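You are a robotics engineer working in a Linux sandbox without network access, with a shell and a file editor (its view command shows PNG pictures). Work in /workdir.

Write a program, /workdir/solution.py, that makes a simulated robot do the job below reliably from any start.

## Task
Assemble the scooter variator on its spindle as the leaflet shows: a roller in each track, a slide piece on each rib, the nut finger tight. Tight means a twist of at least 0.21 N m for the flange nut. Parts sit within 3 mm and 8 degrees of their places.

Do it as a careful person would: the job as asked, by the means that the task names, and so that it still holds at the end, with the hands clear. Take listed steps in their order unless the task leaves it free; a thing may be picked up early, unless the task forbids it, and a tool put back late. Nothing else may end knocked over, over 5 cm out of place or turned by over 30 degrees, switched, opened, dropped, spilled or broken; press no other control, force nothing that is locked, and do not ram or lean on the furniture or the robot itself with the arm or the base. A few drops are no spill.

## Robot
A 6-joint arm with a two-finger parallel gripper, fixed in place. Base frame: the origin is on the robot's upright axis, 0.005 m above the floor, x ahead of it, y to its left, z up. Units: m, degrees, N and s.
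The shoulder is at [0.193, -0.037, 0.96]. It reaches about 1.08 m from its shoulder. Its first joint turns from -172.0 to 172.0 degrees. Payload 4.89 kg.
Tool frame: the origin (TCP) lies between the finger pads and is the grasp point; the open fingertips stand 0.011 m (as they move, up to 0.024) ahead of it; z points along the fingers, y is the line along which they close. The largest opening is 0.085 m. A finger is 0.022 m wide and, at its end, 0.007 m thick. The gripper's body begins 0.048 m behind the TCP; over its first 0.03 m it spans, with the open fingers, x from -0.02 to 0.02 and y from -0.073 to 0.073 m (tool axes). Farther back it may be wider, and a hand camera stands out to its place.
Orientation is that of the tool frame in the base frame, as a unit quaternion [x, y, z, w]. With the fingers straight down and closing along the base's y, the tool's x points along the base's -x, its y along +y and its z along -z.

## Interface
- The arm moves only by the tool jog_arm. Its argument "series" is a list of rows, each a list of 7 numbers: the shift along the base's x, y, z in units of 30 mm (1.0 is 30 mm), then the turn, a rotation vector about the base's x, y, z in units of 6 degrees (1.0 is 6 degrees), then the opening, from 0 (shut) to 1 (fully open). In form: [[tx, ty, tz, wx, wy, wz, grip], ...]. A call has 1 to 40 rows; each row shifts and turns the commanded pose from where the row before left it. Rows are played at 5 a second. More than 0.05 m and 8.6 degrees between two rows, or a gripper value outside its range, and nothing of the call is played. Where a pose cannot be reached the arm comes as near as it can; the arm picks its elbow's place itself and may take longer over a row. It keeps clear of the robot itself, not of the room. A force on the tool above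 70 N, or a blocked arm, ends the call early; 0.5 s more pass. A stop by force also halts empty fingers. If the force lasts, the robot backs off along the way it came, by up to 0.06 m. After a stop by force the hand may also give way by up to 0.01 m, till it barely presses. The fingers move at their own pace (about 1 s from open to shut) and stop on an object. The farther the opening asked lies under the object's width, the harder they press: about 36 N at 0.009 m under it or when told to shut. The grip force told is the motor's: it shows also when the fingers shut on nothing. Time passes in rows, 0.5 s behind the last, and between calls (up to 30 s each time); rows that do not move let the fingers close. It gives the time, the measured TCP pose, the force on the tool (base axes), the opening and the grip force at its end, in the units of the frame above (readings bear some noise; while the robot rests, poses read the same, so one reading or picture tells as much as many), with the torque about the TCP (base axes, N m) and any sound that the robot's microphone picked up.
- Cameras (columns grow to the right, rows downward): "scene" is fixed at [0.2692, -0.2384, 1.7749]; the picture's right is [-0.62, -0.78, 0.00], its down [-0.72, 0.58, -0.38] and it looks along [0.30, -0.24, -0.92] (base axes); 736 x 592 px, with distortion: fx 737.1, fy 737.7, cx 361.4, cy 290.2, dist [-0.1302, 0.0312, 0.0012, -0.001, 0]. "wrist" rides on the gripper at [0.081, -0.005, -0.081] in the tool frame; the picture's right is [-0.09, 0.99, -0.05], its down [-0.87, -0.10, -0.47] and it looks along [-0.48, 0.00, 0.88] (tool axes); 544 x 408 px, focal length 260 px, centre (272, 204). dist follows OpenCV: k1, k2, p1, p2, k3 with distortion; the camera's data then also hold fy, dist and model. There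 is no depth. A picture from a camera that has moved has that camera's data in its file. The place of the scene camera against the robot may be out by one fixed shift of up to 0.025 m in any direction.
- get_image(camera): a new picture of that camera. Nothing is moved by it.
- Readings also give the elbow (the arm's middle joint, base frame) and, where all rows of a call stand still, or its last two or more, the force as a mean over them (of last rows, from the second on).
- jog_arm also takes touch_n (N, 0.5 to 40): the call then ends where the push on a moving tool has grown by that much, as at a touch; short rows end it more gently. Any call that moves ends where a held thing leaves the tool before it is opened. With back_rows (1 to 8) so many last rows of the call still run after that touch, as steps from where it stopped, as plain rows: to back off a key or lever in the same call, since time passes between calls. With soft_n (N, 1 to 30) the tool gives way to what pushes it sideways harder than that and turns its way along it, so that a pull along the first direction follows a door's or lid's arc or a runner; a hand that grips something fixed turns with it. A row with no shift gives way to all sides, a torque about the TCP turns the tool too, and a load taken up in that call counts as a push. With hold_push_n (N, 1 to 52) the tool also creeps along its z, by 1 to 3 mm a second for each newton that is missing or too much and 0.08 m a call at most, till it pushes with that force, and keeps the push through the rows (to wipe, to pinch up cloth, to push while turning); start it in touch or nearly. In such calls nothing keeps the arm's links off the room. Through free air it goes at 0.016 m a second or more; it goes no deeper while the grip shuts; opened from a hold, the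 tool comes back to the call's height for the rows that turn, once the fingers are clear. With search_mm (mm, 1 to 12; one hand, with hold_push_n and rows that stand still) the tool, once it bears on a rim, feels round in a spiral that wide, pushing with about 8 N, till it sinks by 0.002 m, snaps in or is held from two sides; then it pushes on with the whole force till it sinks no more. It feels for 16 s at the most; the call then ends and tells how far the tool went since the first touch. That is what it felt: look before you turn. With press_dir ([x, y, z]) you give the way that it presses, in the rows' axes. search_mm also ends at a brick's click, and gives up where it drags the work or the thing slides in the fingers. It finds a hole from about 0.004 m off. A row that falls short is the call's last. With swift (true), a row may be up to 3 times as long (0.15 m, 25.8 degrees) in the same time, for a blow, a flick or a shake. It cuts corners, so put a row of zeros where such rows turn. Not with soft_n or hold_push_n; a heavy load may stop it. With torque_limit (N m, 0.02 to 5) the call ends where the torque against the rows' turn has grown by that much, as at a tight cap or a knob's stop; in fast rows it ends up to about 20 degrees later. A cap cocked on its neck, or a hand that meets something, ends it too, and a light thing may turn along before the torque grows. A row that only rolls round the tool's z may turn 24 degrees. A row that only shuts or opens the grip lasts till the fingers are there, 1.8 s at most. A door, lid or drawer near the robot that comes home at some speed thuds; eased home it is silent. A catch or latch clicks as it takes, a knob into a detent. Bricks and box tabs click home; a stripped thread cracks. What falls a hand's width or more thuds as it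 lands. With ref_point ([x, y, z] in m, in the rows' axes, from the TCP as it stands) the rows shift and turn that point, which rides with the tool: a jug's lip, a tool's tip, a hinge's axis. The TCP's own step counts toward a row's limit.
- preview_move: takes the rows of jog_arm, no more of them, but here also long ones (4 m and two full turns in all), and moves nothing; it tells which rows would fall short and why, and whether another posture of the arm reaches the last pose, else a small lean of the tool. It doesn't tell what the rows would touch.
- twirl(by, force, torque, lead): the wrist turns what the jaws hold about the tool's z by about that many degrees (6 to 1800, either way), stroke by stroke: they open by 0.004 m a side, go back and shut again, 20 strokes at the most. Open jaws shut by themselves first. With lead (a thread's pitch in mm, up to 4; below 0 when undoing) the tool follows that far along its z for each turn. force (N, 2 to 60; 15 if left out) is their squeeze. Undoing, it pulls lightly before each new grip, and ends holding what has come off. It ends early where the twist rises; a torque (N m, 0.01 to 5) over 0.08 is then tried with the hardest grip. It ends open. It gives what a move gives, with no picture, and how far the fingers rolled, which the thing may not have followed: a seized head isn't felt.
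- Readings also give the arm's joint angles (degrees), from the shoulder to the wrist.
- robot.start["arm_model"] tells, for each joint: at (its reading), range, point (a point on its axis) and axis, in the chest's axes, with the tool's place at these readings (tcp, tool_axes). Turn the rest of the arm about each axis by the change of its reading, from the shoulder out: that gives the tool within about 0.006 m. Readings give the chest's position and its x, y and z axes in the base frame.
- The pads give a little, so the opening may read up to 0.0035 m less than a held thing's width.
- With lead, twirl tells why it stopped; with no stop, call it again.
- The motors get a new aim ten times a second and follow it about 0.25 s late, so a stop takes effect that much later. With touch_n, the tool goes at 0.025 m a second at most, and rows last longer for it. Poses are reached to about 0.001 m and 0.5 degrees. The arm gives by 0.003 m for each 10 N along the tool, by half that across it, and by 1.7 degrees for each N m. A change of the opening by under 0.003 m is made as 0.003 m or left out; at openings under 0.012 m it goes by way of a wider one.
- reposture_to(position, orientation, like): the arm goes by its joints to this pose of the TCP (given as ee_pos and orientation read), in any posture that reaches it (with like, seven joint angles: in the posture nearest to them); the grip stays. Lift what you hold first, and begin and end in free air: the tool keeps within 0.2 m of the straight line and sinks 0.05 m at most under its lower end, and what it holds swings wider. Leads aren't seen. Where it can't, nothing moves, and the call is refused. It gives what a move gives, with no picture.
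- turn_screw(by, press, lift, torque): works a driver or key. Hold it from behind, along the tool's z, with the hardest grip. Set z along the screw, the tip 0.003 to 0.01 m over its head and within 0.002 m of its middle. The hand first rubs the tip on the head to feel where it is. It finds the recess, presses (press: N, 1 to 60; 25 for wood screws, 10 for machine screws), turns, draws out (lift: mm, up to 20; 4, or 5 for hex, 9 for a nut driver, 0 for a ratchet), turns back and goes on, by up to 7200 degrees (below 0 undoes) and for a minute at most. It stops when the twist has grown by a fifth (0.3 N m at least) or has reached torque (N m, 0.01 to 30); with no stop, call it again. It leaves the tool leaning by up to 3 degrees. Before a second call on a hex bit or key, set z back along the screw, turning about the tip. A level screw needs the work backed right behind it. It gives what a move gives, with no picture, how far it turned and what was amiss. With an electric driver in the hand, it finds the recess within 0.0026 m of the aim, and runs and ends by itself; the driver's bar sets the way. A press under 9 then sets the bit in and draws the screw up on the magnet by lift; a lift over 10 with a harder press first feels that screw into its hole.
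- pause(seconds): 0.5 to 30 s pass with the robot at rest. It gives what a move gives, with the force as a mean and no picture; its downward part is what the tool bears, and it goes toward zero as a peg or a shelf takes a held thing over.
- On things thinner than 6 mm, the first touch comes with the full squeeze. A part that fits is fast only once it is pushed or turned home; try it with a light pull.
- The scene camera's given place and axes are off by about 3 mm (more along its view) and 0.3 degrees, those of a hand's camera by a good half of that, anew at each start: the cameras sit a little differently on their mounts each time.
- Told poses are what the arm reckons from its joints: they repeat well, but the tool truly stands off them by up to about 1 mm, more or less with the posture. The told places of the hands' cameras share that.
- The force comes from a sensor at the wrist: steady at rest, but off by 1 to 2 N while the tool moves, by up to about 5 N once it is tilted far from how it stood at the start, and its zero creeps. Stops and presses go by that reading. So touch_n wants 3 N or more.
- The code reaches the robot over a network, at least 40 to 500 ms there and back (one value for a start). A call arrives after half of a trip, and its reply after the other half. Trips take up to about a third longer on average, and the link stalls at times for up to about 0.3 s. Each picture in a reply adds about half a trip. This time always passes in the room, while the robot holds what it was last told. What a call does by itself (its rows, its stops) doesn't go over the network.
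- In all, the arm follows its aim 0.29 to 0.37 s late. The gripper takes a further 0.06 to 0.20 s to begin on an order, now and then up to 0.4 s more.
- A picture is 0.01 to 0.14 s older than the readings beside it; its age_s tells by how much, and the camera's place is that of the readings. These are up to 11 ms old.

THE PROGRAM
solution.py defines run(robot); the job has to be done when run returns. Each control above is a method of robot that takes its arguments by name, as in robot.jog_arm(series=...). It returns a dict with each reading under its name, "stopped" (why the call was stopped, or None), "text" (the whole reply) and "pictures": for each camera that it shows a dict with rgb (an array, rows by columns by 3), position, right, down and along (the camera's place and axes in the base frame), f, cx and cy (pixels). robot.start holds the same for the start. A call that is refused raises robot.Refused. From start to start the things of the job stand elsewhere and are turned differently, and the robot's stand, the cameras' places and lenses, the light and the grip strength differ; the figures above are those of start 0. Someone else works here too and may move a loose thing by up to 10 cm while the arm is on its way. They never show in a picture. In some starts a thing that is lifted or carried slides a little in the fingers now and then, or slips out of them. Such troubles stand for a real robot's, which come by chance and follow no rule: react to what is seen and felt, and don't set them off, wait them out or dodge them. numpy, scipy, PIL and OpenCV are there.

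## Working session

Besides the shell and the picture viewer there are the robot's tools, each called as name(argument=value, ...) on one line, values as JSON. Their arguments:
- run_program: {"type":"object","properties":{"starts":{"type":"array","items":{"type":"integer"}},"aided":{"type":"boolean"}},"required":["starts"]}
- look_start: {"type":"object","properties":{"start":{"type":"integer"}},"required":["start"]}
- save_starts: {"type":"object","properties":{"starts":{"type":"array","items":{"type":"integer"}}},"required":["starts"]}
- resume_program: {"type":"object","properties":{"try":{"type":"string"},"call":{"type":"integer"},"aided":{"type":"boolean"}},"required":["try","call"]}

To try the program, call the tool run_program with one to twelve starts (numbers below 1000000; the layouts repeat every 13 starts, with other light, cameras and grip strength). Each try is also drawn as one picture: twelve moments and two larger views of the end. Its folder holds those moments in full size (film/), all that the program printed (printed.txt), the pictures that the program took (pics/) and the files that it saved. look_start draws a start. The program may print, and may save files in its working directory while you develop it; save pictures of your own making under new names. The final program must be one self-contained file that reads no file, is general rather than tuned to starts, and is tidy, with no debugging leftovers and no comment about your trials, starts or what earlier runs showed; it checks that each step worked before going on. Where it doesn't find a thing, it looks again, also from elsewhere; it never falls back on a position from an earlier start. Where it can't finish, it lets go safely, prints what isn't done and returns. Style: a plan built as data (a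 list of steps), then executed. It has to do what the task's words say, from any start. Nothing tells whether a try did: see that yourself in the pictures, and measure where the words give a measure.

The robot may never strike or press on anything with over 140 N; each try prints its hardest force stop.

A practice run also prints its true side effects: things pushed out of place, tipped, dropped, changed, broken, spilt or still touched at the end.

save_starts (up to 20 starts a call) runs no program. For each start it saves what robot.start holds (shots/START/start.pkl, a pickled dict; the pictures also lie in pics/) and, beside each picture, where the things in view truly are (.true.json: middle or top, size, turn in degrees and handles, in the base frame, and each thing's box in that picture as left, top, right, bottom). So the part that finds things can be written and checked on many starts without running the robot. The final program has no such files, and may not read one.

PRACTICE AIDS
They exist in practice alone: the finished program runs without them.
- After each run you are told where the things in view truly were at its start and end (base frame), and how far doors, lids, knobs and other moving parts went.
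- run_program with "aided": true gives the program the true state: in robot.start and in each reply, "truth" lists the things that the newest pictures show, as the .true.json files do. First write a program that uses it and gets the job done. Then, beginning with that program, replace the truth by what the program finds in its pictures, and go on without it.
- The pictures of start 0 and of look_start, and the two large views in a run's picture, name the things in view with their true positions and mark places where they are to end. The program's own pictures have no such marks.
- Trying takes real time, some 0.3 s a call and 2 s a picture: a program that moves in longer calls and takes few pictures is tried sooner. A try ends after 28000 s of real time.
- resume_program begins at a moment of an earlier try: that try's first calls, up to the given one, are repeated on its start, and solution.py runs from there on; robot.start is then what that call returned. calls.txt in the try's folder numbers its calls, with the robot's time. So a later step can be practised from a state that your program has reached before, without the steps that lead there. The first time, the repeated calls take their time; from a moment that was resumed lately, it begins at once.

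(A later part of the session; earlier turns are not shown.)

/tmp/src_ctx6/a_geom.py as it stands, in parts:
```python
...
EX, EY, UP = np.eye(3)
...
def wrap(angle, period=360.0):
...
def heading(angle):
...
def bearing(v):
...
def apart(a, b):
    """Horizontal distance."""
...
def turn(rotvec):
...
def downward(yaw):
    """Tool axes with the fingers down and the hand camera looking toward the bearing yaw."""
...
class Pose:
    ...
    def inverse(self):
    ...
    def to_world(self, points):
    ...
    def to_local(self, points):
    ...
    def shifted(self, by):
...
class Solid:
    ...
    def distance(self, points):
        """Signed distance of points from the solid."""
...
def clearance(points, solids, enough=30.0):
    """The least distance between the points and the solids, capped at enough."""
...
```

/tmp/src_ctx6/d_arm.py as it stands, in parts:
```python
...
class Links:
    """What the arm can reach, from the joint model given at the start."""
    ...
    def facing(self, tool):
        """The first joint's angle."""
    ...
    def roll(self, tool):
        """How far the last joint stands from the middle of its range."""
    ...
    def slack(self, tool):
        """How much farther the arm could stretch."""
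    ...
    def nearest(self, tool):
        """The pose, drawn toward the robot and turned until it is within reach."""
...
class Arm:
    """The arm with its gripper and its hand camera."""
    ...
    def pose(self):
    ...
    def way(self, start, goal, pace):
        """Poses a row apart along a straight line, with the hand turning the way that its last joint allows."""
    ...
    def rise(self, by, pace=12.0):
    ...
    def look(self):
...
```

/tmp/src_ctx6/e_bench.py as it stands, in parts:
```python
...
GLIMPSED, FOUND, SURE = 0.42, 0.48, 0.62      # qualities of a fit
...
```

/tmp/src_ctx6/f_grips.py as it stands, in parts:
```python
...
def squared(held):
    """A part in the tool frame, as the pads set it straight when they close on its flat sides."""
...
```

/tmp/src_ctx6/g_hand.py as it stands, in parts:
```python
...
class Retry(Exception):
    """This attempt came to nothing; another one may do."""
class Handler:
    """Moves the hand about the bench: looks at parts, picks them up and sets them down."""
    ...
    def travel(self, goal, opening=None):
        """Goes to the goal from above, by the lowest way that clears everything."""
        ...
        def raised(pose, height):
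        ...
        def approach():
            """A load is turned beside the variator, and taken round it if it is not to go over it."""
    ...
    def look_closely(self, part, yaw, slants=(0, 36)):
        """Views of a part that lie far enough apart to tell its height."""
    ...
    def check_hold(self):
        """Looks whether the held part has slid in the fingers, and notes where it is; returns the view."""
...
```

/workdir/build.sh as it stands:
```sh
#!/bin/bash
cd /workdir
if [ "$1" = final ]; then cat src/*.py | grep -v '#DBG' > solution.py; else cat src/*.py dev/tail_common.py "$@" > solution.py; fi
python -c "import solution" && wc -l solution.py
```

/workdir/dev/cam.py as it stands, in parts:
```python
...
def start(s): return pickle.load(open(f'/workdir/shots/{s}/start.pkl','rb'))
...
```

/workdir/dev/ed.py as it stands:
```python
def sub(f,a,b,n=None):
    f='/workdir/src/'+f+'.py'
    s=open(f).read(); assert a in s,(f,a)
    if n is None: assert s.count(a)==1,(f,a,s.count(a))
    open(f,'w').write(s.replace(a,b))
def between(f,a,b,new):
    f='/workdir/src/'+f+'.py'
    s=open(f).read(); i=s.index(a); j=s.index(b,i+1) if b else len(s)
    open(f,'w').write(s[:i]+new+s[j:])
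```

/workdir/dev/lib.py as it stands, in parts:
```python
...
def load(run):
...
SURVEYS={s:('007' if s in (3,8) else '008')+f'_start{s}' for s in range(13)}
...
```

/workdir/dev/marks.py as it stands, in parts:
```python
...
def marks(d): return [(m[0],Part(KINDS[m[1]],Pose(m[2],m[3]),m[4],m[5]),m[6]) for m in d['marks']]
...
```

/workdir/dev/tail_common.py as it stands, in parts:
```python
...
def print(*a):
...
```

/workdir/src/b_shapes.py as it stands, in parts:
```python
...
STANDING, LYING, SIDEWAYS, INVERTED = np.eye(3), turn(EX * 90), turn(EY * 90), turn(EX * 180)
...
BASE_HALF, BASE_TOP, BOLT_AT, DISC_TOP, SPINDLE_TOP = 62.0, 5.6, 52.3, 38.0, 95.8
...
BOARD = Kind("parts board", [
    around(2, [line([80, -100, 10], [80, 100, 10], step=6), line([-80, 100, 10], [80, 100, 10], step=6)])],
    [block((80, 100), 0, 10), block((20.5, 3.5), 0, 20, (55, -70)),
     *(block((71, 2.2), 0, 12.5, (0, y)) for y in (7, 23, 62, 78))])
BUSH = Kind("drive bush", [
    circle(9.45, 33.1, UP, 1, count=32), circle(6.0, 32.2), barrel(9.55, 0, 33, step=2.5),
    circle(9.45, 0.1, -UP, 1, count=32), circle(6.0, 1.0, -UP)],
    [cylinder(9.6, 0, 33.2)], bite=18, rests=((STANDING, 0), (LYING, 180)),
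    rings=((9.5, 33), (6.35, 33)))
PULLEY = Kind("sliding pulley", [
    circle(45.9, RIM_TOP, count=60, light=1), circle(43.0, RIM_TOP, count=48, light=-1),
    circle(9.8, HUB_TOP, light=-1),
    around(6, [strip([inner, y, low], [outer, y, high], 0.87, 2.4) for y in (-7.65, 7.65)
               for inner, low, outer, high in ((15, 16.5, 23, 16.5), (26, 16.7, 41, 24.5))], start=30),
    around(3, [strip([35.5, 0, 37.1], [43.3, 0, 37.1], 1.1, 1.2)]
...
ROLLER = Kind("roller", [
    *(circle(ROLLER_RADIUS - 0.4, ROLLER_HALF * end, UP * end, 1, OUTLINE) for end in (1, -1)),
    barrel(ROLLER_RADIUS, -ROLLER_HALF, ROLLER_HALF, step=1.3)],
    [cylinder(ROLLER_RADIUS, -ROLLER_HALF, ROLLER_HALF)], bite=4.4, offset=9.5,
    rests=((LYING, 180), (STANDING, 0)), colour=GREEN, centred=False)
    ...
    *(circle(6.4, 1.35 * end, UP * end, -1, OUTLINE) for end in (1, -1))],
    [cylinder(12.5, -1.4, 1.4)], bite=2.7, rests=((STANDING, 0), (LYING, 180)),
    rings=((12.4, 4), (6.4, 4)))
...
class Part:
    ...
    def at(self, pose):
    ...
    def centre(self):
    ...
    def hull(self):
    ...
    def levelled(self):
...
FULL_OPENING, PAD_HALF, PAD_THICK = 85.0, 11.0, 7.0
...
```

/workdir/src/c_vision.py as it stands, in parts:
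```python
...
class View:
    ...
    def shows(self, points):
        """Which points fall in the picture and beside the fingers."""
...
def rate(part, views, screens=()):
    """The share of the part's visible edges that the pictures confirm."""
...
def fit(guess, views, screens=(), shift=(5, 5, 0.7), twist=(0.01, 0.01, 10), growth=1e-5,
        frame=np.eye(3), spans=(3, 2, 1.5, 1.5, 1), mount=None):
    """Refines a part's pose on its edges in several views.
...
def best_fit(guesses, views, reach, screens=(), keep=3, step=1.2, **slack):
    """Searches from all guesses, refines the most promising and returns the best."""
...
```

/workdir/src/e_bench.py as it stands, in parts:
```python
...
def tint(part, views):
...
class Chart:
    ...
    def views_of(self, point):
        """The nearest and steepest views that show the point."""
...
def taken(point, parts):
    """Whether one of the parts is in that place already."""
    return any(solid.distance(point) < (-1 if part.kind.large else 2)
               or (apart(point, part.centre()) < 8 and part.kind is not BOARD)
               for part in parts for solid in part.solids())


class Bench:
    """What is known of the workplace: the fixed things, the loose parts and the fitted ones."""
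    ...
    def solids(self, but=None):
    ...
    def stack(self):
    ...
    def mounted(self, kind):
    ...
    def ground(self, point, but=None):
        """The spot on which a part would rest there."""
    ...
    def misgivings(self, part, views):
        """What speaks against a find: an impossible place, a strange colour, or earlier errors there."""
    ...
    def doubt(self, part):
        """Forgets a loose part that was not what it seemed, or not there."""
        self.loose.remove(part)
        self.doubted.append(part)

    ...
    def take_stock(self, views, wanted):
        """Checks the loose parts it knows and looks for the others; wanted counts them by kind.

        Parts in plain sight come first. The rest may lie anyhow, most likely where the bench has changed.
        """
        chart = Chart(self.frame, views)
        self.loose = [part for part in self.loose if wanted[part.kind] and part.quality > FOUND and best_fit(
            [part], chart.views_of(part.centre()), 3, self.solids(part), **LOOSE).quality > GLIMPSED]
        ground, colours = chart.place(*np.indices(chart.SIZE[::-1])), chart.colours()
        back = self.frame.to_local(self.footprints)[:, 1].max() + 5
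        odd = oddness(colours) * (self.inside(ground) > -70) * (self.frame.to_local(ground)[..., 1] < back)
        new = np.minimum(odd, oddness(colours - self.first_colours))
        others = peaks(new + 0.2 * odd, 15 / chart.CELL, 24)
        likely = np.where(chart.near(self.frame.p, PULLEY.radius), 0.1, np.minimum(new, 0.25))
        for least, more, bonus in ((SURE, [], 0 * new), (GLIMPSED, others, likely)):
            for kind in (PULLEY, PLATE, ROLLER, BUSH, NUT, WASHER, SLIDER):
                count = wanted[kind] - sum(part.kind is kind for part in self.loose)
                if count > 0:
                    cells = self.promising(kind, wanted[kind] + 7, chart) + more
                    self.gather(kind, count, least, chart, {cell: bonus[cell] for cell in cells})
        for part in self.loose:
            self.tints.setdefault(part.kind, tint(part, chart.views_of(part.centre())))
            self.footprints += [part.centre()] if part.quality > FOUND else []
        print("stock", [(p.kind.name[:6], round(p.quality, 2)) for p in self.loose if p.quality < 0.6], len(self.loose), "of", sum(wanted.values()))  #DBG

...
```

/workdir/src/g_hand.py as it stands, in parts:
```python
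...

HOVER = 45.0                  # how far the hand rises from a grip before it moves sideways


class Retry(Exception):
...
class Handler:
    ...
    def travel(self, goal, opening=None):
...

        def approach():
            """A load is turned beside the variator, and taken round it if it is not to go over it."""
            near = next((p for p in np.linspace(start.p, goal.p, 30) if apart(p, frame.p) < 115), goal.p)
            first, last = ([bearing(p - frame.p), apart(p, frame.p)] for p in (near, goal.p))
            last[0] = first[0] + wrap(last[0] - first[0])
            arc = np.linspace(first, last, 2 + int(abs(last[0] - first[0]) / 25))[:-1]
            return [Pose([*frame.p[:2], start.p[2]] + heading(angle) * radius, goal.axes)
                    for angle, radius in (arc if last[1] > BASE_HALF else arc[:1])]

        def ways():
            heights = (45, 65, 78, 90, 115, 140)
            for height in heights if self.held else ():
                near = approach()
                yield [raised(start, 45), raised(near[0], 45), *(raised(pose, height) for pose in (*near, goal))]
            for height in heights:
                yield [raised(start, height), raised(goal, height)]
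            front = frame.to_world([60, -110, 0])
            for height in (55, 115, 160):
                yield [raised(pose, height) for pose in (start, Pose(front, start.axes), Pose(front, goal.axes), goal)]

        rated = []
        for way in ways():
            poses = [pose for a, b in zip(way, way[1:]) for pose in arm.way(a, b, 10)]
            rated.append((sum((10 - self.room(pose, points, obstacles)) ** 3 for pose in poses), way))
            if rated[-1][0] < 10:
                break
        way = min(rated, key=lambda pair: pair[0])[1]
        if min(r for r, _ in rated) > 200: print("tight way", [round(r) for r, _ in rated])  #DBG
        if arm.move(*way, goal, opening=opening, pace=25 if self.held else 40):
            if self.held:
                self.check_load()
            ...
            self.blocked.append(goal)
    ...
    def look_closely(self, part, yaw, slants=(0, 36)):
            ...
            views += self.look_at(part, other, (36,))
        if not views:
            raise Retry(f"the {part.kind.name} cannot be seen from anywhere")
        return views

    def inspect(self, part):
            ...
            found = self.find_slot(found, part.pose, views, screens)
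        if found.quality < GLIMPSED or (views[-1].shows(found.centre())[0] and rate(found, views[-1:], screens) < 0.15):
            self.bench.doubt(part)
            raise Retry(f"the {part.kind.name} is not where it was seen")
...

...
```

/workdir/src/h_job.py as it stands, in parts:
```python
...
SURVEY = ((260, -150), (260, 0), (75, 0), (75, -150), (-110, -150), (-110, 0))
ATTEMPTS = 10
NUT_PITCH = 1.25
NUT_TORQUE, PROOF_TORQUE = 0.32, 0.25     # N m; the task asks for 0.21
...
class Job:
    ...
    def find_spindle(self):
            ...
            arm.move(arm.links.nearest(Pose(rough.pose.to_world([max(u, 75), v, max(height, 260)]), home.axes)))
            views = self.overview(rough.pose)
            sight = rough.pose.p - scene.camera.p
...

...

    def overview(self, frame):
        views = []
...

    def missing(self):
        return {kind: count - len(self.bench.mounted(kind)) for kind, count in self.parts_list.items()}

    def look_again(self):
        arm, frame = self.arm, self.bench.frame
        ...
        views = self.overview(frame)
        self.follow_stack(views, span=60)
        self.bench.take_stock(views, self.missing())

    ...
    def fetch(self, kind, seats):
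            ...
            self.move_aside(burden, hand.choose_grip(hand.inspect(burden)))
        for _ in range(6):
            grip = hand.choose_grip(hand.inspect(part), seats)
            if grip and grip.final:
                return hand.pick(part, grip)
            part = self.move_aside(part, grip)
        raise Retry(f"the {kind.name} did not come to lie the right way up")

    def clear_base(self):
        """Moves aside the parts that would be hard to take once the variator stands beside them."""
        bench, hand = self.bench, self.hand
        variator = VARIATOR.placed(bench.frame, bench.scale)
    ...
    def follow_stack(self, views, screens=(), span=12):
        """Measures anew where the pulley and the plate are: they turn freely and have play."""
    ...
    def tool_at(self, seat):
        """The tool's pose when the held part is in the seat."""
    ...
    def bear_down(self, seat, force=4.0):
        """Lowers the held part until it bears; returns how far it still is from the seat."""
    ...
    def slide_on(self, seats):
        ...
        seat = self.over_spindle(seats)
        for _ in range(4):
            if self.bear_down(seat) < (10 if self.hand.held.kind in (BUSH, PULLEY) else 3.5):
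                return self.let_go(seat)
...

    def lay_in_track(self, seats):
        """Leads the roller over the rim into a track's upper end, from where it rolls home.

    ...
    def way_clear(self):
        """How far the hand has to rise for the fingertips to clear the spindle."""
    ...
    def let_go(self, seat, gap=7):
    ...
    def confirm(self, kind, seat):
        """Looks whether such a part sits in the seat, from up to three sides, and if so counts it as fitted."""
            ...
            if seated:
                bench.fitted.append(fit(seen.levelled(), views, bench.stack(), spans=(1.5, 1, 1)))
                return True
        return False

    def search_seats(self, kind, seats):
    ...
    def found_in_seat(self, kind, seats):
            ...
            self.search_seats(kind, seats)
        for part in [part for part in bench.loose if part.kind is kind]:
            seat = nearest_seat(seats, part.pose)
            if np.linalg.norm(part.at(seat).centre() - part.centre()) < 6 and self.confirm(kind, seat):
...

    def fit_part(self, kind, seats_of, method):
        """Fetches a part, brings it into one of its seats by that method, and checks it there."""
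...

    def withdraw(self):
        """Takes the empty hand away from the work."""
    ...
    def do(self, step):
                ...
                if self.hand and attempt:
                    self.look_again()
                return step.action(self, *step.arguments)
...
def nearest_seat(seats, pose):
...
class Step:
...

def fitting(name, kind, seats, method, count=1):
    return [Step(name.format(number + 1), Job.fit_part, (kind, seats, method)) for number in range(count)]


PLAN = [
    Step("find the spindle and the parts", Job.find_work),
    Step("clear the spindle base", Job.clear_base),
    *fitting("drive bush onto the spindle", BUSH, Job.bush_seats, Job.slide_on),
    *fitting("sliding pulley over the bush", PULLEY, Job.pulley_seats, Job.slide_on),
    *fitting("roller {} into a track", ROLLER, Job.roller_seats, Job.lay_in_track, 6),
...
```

```bash
cd /workdir/dev && python - <<'E'
from ed import *
sub('b_shapes','bite=2.7, rests=((STANDING, 0), (LYING, 180)),','bite=2.7, rests=((STANDING, 0), (turn(EY * 25), 360)),')
sub('e_bench','''               or (apart(point, part.centre()) < 8 and part.kind is not BOARD)
''','''               or (apart(point, part.centre()) < 8 and solid.distance(point) < 6 and part.kind is not BOARD)
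''')
E
grep -n "taken(" ../src/*.py | cut -c1-150
(ALSO="161 172" python t_all.py 024_start27 024_start38 024_start30 024_start26 019_start26 019_start27 > /tmp/a1.txt 2>&1 & python t_all.py 024_start29 024_start33 019_start29 019_start30 019_start38 > /tmp/a2.txt 2>&1; wait); cat /tmp/a1.txt /tmp/a2.txt | grep -v "ok ph0.00 [0-9]*s" | cut -c1-170
```

```text
../src/e_bench.py:145:def taken(point, parts):
../src/e_bench.py:221:        doubts = sum(other.kind is part.kind and taken(part.centre(), [other]) for other in self.doubted)
../src/e_bench.py:273:            if len(views) > 1 and not taken(spot + UP * 4, self.things()):
../src/e_bench.py:286:            if merits[part] > least and not taken(part.centre(), self.things() + found):
../src/h_job.py:402:                bench.loose = [part for part in bench.loose if not taken(part.centre(), [seen])] + [seen]
024_start27 14 e bush MISSED [[0, 1, 55]]  | e bush [-48, 37, 17] q0.33 m0.54 PHANTOM ph0.47 13s
024_start27 133  piece   |  piece [30, 20, 74] q0.80 m0.80 ok ph0.52 8s
024_start27 145 washer MISSED [[4, 1, 93]]  | washer [1, 157, 7] q0.50 m0.72 PHANTOM ph0.69 26s
024_start27 161 washer   | washer [26, 0, 74] q0.85 m0.85 ok ph0.44 6s
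024_start27 172 washer   | washer [26, 0, 74] q0.85 m0.85 ok ph0.42 6s
024_start38 102 roller   | roller [24, -14, 61] q0.47 m0.57 ok ph0.42 27s
024_start30 31 pulley   | roller [-130, -102, 8] q0.82 m0.82 ok ph0.00 |  piece [44, 119, 9] q0.83 m0.83 ok ph0.00 | pulley [-94, 46, 23] q0.58 m0.83 ok ph0.40 |  plate [
024_start30 112  piece MISSED [[-185, -185, 6]]  |  piece [-147, -213, 8] q0.39 m0.60 PHANTOM ph0.60 21s
024_start30 132  piece MISSED [[-185, -185, 6]]  |  piece [-40, 15, 65] q0.62 m0.72 PHANTOM ph0.70 21s
024_start30 147  piece MISSED [[-185, -185, 6]]  |  piece [27, 49, 15] q0.59 m0.82 ok ph0.71 20s
024_start30 166 washer MISSED [[2, -1, 98]]  | washer [-95, 183, 7] q0.45 m0.64 PHANTOM ph0.62 20s
024_start30 196 washer   | washer [31, -120, 2] q0.55 m0.78 ok ph0.63 20s
024_start26 14 e bush MISSED [[0, 1, 56]]  | e bush [-258, -6, 11] q0.25 m0.50 PHANTOM ph0.50 8s
024_start26 143 washer MISSED [[1, 0, 88]]  | washer [-15, 152, 7] q0.42 m0.67 PHANTOM ph0.64 22s
024_start26 157 ge nut MISSED [[0, 1, 102]]  | ge nut [-253, -5, 8] q0.38 m0.63 PHANTOM ph0.61 30s
019_start26 93 washer   | washer [-1, 27, 76] q0.79 m0.79 ok ph0.35 6s
019_start26 141 ge nut   | ge nut [75, 142, 10] q0.51 m0.76 ok ph0.56 29s
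019_start27 13 e bush   | e bush [70, 33, 12] q0.54 m0.79 ok ph0.63 13s
019_start27 32 e bush   |  piece [44, -120, 6] q0.77 m0.77 ok ph0.00 | e bush [70, 33, 12] q0.57 m0.82 ok ph0.59 13s
024_start29 16 e bush MISSED [[0, 0, 58]]  | pulley [-102, -132, 21] q0.73 m0.73 ok ph0.00 | e bush [-70, -150, 35] q0.38 m0.63 PHANTOM ph0.63 18s
024_start29 107  plate MISSED [[-1, 0, 82]]  |  plate [-74, 188, 7] q0.23 m0.48 PHANTOM ph0.45 26s
024_start29 142 washer   | washer [40, -137, 1] q0.67 m0.67 ? ph0.00 3s
024_start33 86  plate MISSED [[0, 0, 80]]  |  plate [-97, 200, 6] q0.22 m0.47 PHANTOM ph0.46 29s
024_start33 171 ge nut MISSED [[0, 0, 104]]  | ge nut [112, 191, 6] q0.41 m0.61 PHANTOM ph0.60 32s
019_start29 16 e bush   | e bush [129, 2, 20] q0.62 m0.87 ok ph0.79 16s
019_start29 75 e bush   | pulley [-97, -95, 20] q0.71 m0.71 ok ph0.00 | e bush [129, 2, 20] q0.64 m0.89 ok ph0.25 11s
019_start30 17 e bush MISSED [[103, 158, 11]]  |  piece [44, 118, 9] q0.84 m0.84 ok ph0.00 | e bush [114, 155, 9] q0.28 m0.53 PHANTOM ph0.51 11s
019_start38 35 roller   | roller [-10, -18, 61] q0.75 m0.75 ok ph0.07 6s
019_start38 79 roller   | roller [-11, -18, 62] q0.76 m0.76 ok ph-0.10 | roller [11, 18, 59] q0.76 m0.76 ok ph-0.10 11s
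019_start38 107 roller   | roller [-11, -17, 61] q0.73 m0.73 ok ph0.35 | roller [20, 29, 66] q0.59 m0.69 ok ph0.35 | roller [12, 19, 61] q0.50 m0.60 ok ph0.35 21s
019_start38 149 roller   | roller [-12, -17, 61] q0.73 m0.73 ok ph0.28 | roller [20, 29, 66] q0.61 m0.71 ok ph0.28 | roller [12, 18, 61] q0.52 m0.62 ok ph0.28 23s
```

```bash
cd /workdir/dev && python - <<'E'
from ed import *
between('e_bench','    def sunk(self','    def doubt(self','''    def misgivings(self, part, views):
        """What speaks against a find: being sunk into something, a strange colour, earlier errors there."""
        firm = [self.top, *(solid for other in self.fixed for solid in other.solids())]
        sunk = max(0, -clearance(part.hull(), firm) - 3, (self.ground(part.centre()) - part.centre())[2])
        shade = tint(part, views)
        strange = 0 if part.kind.large else abs(shade - self.tints.get(part.kind, shade)).max()
        doubts = sum(other.kind is part.kind and taken(part.centre(), [other]) for other in self.doubted)
        return 0.04 * sunk + 0.3 * max(strange - 0.5, 0) + 0.15 * doubts

''')
E
cat > t_x.py <<'E'
from marks import *
for s in range(13):
    d=load(SURVEYS[s]); L=Links(start(s)); b=d['base']; f=Pose(b.pose.p,turn(UP*b.pose.yaw))
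    print(s,f.to_local(L.shoulder).round(),f.to_local(np.array([0,0,960.])).round(),[round(L.slack(Pose(f.to_world([u,v,215]),downward(f.yaw+90)))) for u,v in SURVEY],[round(L.roll(Pose(f.to_world([u,v,215]),downward(f.yaw+90)))) for u,v in SURVEY[::4]])
E
python t_x.py; sed -n 1,30p t_stock.py
```

```text
0 [ 247. -731.  225.] [ 295. -766.  225.] [297, 157, 138, 275, 203, 78] [15, -20]
1 [ 294. -645.  213.] [ 304. -705.  212.] [367, 231, 198, 327, 238, 123] [12, -27]
2 [ 228. -716.  224.] [ 242. -774.  224.] [310, 170, 155, 292, 224, 98] [17, -19]
3 [ 252. -690.  217.] [ 262. -749.  217.] [330, 192, 171, 305, 229, 107] [15, -22]
4 [ 304. -722.  222.] [ 307. -782.  222.] [302, 162, 130, 263, 179, 58] [9, -25]
5 [ 272. -807.  226.] [ 277. -867.  226.] [226, 83, 61, 199, 129, 0] [11, -20]
6 [ 317. -762.  214.] [ 324. -822.  214.] [261, 121, 87, 221, 138, 16] [7, -25]
7 [ 318. -708.  229.] [ 329. -767.  229.] [317, 177, 141, 273, 184, 65] [8, -27]
8 [-560. -328.  224.] [-598. -281.  224.] [52, 9, 171, 223, 384, 318] [87, 85]
9 [-394. -561.  212.] [-393. -621.  212.] [112, 27, 151, 252, 363, 247] [68, 50]
10 [ -84. -751.  218.] [ -99. -809.  218.] [190, 63, 119, 256, 275, 134] [41, 10]
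11 [ 243. -769.  216.] [ 255. -828.  215.] [257, 116, 99, 237, 170, 43] [14, -19]
12 [ 330. -743.  211.] [ 330. -803.  211.] [276, 137, 100, 232, 145, 25] [6, -26]
from lib import *
NAMES={'steel drive bush':BUSH,'sliding pulley':PULLEY,'green roller':ROLLER,'gold ramp plate':PLATE,'white slide piece':SLIDER,'black thrust washer':WASHER,'flange nut':NUT}
W=Counter(s.arguments[0] for s in PLAN if s.arguments)
for a in sys.argv[1:]:
    run=SURVEYS[int(a)] if a.isdigit() else a
    d=load(run); views=d['views'][:10]; t=time.time()
    b=Bench(d['base'],views)
    tr=truth(int(run.split('start')[1]))
    for n in (10,6):
        b.take_stock(views[:n],W)
        bad=[p for p in b.loose if min([apart(p.centre(),np.array(x['centre'])*1000) for x in tr if NAMES.get(x['name']) is p.kind]+[99])>5]
        print(run,n,len(b.loose),'minq %.2f'%min(p.quality for p in b.loose),[(p.kind.name[-6:],b.frame.to_local(p.centre()).round().astype(int).tolist(),round(float(p.quality),2)) for p in bad])
```

```bash
cd /workdir/dev && python - <<'E'
from ed import *
sub('e_bench','tint(part, chart.views_of(part.centre())))','tint(part, chart.views_of(part.centre()) or views))')
sub('h_job','ATTEMPTS = 10\n','SURVEY_SHIFTS = ((0, 0), (0, -90), (70, -30))     # one after the other, when it looks again\nATTEMPTS = 12\n')
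between('h_job','    def overview(self','    def missing(self','''    def survey_poses(self, frame, shift=(0, 0)):
        return [self.arm.links.nearest(Pose(frame.to_world([u, v, 215]), downward(frame.yaw + 90)))
                for u, v in np.add(SURVEY, shift)]

    def overview(self, poses):
        views = []
        for pose in poses:
            self.arm.move(pose, opening=FULL_OPENING)
            views.append(self.arm.look())
        return views

''')
sub('h_job','self.overview(rough.pose)','self.overview(self.survey_poses(rough.pose))')
between('h_job','    def look_again(self','        self.follow_stack(views, span=60)','''    def look_again(self, shift):
        poses = self.survey_poses(self.bench.frame, shift)
        self.hand.travel(poses[0])
        views = self.overview(poses)
''')
sub('h_job','self.look_again()','self.look_again(SURVEY_SHIFTS[(attempt - 1) % len(SURVEY_SHIFTS)])')
between('h_job','        for _ in range(4):\n            if self.bear_down','    def lay_in_track','''        for _ in range(6):
            if self.bear_down(seat) < (10 if self.hand.held.kind in (BUSH, PULLEY) else 3.5):
                return self.let_go(seat)
            self.arm.move(rest=3, hold_push_n=8, search_mm=2)
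            print("  search", self.arm.pose.p - self.tool_at(seat).p, self.arm.reading["stopped"])  #DBG
            self.hand.check_hold()
        self.arm.rise(self.way_clear() + 25)
        raise Retry("the part did not go down the spindle")

''')
sub('h_job','''                bench.fitted.append(fit(seen.levelled(), views, bench.stack(), spans=(1.5, 1, 1)))
''','''                bench.fitted.append(fit(seen.levelled(), views, bench.stack(), spans=(1.5, 1, 1)))
                bench.loose = [other for other in bench.loose if self.missing()[other.kind]
                               and not (other.kind is kind and taken(other.centre(), [seen]))]
''')
between('h_job','''        for part in [part for part in bench.loose if part.kind is kind]:
            seat = nearest''','    def fit_part','''        pairs = [(part, nearest_seat(seats, part.pose)) for part in bench.loose if part.kind is kind]
        return any(np.linalg.norm(part.at(seat).centre() - part.centre()) < 6 and self.confirm(kind, seat)
                   for part, seat in pairs)

''')
sub('h_job','''    def withdraw(self''','''    def recount(self, kind, seats_of, method):
        """Looks whether all parts of a kind are still in their seats, and makes good what is missing."""
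        bench = self.bench
        while self.missing()[kind]:
            self.fit_part(kind, seats_of, method)
        views = self.hand.look_closely(bench.mounted(PULLEY)[0], self.arm.links.facing(self.arm.aim), (25, 0))
        for part in bench.mounted(kind):
            if best_fit([part], views, 1.5, bench.solids(part)).quality < FOUND:
                print("  recount again", kind.name, "q %.2f" % best_fit([part], views, 1.5, bench.solids(part)).quality)  #DBG
                bench.fitted.remove(part)
                self.confirm(kind, nearest_seat(seats_of(self), part.pose))
        if self.missing()[kind]:
            raise Retry(f"a {kind.name} has left its seat")

    def withdraw(self''')
between('h_job','def fitting(name','PLAN = [','''def fitting(name, kind, seats, method, count=1):
    """The steps that fit so many parts of a kind; several are counted over at the end."""
    steps = [Step(name.format(number + 1), Job.fit_part, (kind, seats, method)) for number in range(count)]
    return steps + [Step(f"count the {kind.name}s", Job.recount, (kind, seats, method))] * (count > 1)


''')
sub('g_hand','''        if not views:
            raise Retry''','''        if not views:
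            self.bench.doubt(part)
            raise Retry''')
sub('e_bench','''        self.loose.remove(part)
        self.doubted.append(part)''','''        if part in self.loose:
            self.loose.remove(part)
            self.doubted.append(part)''')
sub('g_hand','''        if found.quality < GLIMPSED or (views[-1].shows(found.centre())[0] and rate(found, views[-1:], screens) < 0.15):
''','''        gone = views[-1].shows(found.centre())[0] and rate(found, views[-1:], screens) < 0.15
        if found.quality < GLIMPSED or gone or taken(found.centre(), self.bench.mounted(part.kind)):
''')
E
cat > t_x.py <<'E'
from marks import *
import copy
W=Counter(s.arguments[0] for s in PLAN if s.action is Job.fit_part)
run='024_start38'; a=102
d=load(run); VV=d['views']; M=marks(d); be=Bench(d['base'],VV[:10]); be.take_stock(VV[:10],W)
log=open(f'/workdir/runs/{run}/log.txt').read().split('\n'); oks=[l for l in log if ' confirm ' in l]
for (tag,p,idx),l in zip([m for m in M if m[0]=='confirm'],oks):
    if idx[0]<a and 'OK' in l: be.fitted.append(p)
picks=[m for m in M if m[0]=='pick' and m[2][0]<a]
be.loose=[x for x in be.loose if x.kind not in (BUSH,PULLEY,ROLLER)]
class R: start=start(12)
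arm=Arm(R); arm.links.shoulder=be.frame.to_world([330,-743,211]); arm.reading=dict(arm.reading,opening=0.0127); arm.mount=d['mount']; arm.aim=VV[101].tool.shifted(UP*45)
job=Job.__new__(Job); job.bench=be; job.spindle=be.frame; job.arm=arm; job.hand=h=Handler(arm,be)
h.held=squared(picks[-1][1].at(VV[101].tool.inverse()@picks[-1][1].pose))
def move(*way,**k):
    for p in (arm.aim,*way): print(be.frame.to_local(p.p).round(),be.frame.to_local(p.to_world(h.held.pose.p)).round(),round(arm.links.roll(p)))
    raise SystemExit
arm.move=move
_room=h.room
import builtins,lib
def _min(*a,**k):
    if 'key' in k and isinstance(a[0],list) and isinstance(a[0][0],tuple): print([round(r) for r,_ in a[0]])
    return builtins.min(*a,**k)
lib.min=_min
job.lay_in_track(job.roller_seats)
E
python t_x.py
```

```text
stock [] 14 of 14
[32832, 25023, 24839, 24917, 24853, 24879, 32541, 12279, 2400, 0]
[66. -1. 85.] [53. -1. 59.] 85
[ 66.  -1. 123.] [53. -1. 98.] 85
[-37. -64. 125.] [-33. -56.  98.] -48
[-37. -64. 107.] [-33. -56.  79.] -48
```

```bash
cd /workdir/dev && python - <<'E'
from ed import *
between('g_hand','        def approach():','            for height in heights:\n','''        def approach():
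            """A load is turned beside the variator, and taken round it if it is not to go over it."""
            near = next((p for p in np.linspace(start.p, goal.p, 30) if apart(p, frame.p) < BERTH), goal.p)
            first = bearing(near - frame.p)
            sweep, radius = wrap(bearing(goal.p - frame.p) - first), apart(goal.p, frame.p)
            arc = np.linspace([first, max(apart(near, frame.p), BERTH)], [first + sweep, radius],
                              2 + int(abs(sweep) / 25))
            return [Pose([*frame.p[:2], start.p[2]] + heading(angle) * out, goal.axes)
                    for angle, out in (arc[:-1] if radius > BASE_HALF else arc[:1])]

        def ways():
            heights = (45, 65, 78, 90, 115, 140)
            away = start.shifted(heading(bearing(start.p - frame.p)) * max(0, BERTH - apart(start.p, frame.p)))
            for height in heights if self.held else ():
                near = approach()
                yield ([raised(pose, 45) for pose in (start, away, near[0])]
                       + [raised(pose, height) for pose in (*near, goal)])
''')
sub('g_hand','''before it moves sideways
''','''before it moves sideways
BERTH = 115.0                 # how far from the spindle the hand can turn freely
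''')
E
python t_x.py; grep -n "count = 1 + int" -A2 ../src/d_arm.py; (python t_stock.py 0 1 2 3 4 5 6 | grep -v ^stock > /tmp/a1.txt & python t_stock.py 7 8 9 10 11 12 | grep -v ^stock > /tmp/a2.txt; wait); cat /tmp/a1.txt /tmp/a2.txt | paste - - | cut -c1-150
```

```text
stock [] 14 of 14
[1960, 1960, 1960, 1960, 1960, 1960, 32541, 12279, 2400, 0]
[66. -1. 85.] [53. -1. 59.] 85
[ 66.  -1. 123.] [53. -1. 98.] 85
[-37. -64. 125.] [-33. -56.  98.] -48
[-37. -64. 107.] [-33. -56.  79.] -48
102:        count = 1 + int(max(np.linalg.norm(goal.p - start.p) / pace,
103-                            (abs(spin) + np.linalg.norm(end_lean - lean)) / min(pace, 8.4)))
104-        poses = [Pose(start.p + (goal.p - start.p) * t,
008_start0 10 14 minq 0.70 []	008_start0 6 15 minq 0.33 [(' piece', [54, 49, 20], 0.33)]
008_start1 10 15 minq 0.54 [(' piece', [184, 171, 7], 0.54)]	008_start1 6 15 minq 0.54 [(' piece', [184, 171, 7], 0.54)]
008_start2 10 15 minq 0.45 [(' piece', [-53, 164, 9], 0.45)]	008_start2 6 15 minq 0.43 [(' piece', [55, 50, 19], 0.43)]
007_start3 10 14 minq 0.72 []	007_start3 6 15 minq 0.52 [(' piece', [-65, -185, 19], 0.52)]
008_start4 10 14 minq 0.75 []	008_start4 6 15 minq 0.38 [(' piece', [56, 51, 20], 0.38)]
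008_start5 10 14 minq 0.77 []	008_start5 6 15 minq 0.52 [(' piece', [-127, 161, 9], 0.52)]
008_start6 10 15 minq 0.50 [(' piece', [-261, 114, 7], 0.5)]	008_start6 6 15 minq 0.50 [(' piece', [-261, 114, 7], 0.5)]
008_start7 10 15 minq 0.50 [(' piece', [151, 187, 7], 0.5)]	008_start7 6 15 minq 0.50 [(' piece', [151, 187, 7], 0.5)]
007_start8 10 15 minq 0.48 [(' piece', [187, 197, 8], 0.48)]	007_start8 6 15 minq 0.41 [(' piece', [-142, -91, 20], 0.41)]
008_start9 10 14 minq 0.61 []	008_start9 6 15 minq 0.31 [(' piece', [1, 60, 6], 0.31)]
008_start10 10 14 minq 0.73 []	008_start10 6 15 minq 0.41 [(' piece', [69, 167, 4], 0.41)]
008_start11 10 15 minq 0.43 [(' piece', [38, 147, 6], 0.43)]	008_start11 6 15 minq 0.26 [(' piece', [-88, 154, 7], 0.26)]
008_start12 10 14 minq 0.74 []	008_start12 6 15 minq 0.49 [(' piece', [-265, 43, 8], 0.49)]
```

```bash
cd /workdir/dev && sed -i 's/for s in PLAN if s.arguments)/for s in PLAN if s.action is Job.fit_part)/' t_*.py && python - <<'E'
from ed import *
sub('g_hand','for pose in arm.way(a, b, 10)]','for pose in arm.way(a, b, 10)[1:]]')
E
python t_x.py; (python t_stock.py 0 1 2 3 4 5 6 | grep -v ^stock > /tmp/a1.txt & python t_stock.py 7 8 9 10 11 12 | grep -v ^stock > /tmp/a2.txt; wait); cat /tmp/a1.txt /tmp/a2.txt | paste - - | cut -c1-40; cd ..; ./build.sh
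```

```text
stock [] 14 of 14
[21, 21, 21, 21, 21, 21, 30602, 11136, 2400, 0]
[66. -1. 85.] [53. -1. 59.] 85
[ 66.  -1. 123.] [53. -1. 98.] 85
[-37. -64. 125.] [-33. -56.  98.] -48
[-37. -64. 107.] [-33. -56.  79.] -48
008_start0 10 14 minq 0.70 []	008_start0
008_start1 10 14 minq 0.76 []	008_start1
008_start2 10 14 minq 0.74 []	008_start2
007_start3 10 14 minq 0.72 []	007_start3
008_start4 10 14 minq 0.75 []	008_start4
008_start5 10 14 minq 0.77 []	008_start5
008_start6 10 14 minq 0.69 []	008_start6
008_start7 10 14 minq 0.56 []	008_start7
007_start8 10 14 minq 0.64 []	007_start8
008_start9 10 14 minq 0.61 []	008_start9
008_start10 10 14 minq 0.73 []	008_start
008_start11 10 14 minq 0.68 []	008_start
008_start12 10 14 minq 0.74 []	008_start
2122 solution.py
```

```bash
cd /workdir/dev && python - <<'E'
from ed import *
sub('g_hand','if rated[-1][0] < 10:','if rated[-1][0] < 40:')
E
cd ..; ./build.sh
```

```text
2122 solution.py
```

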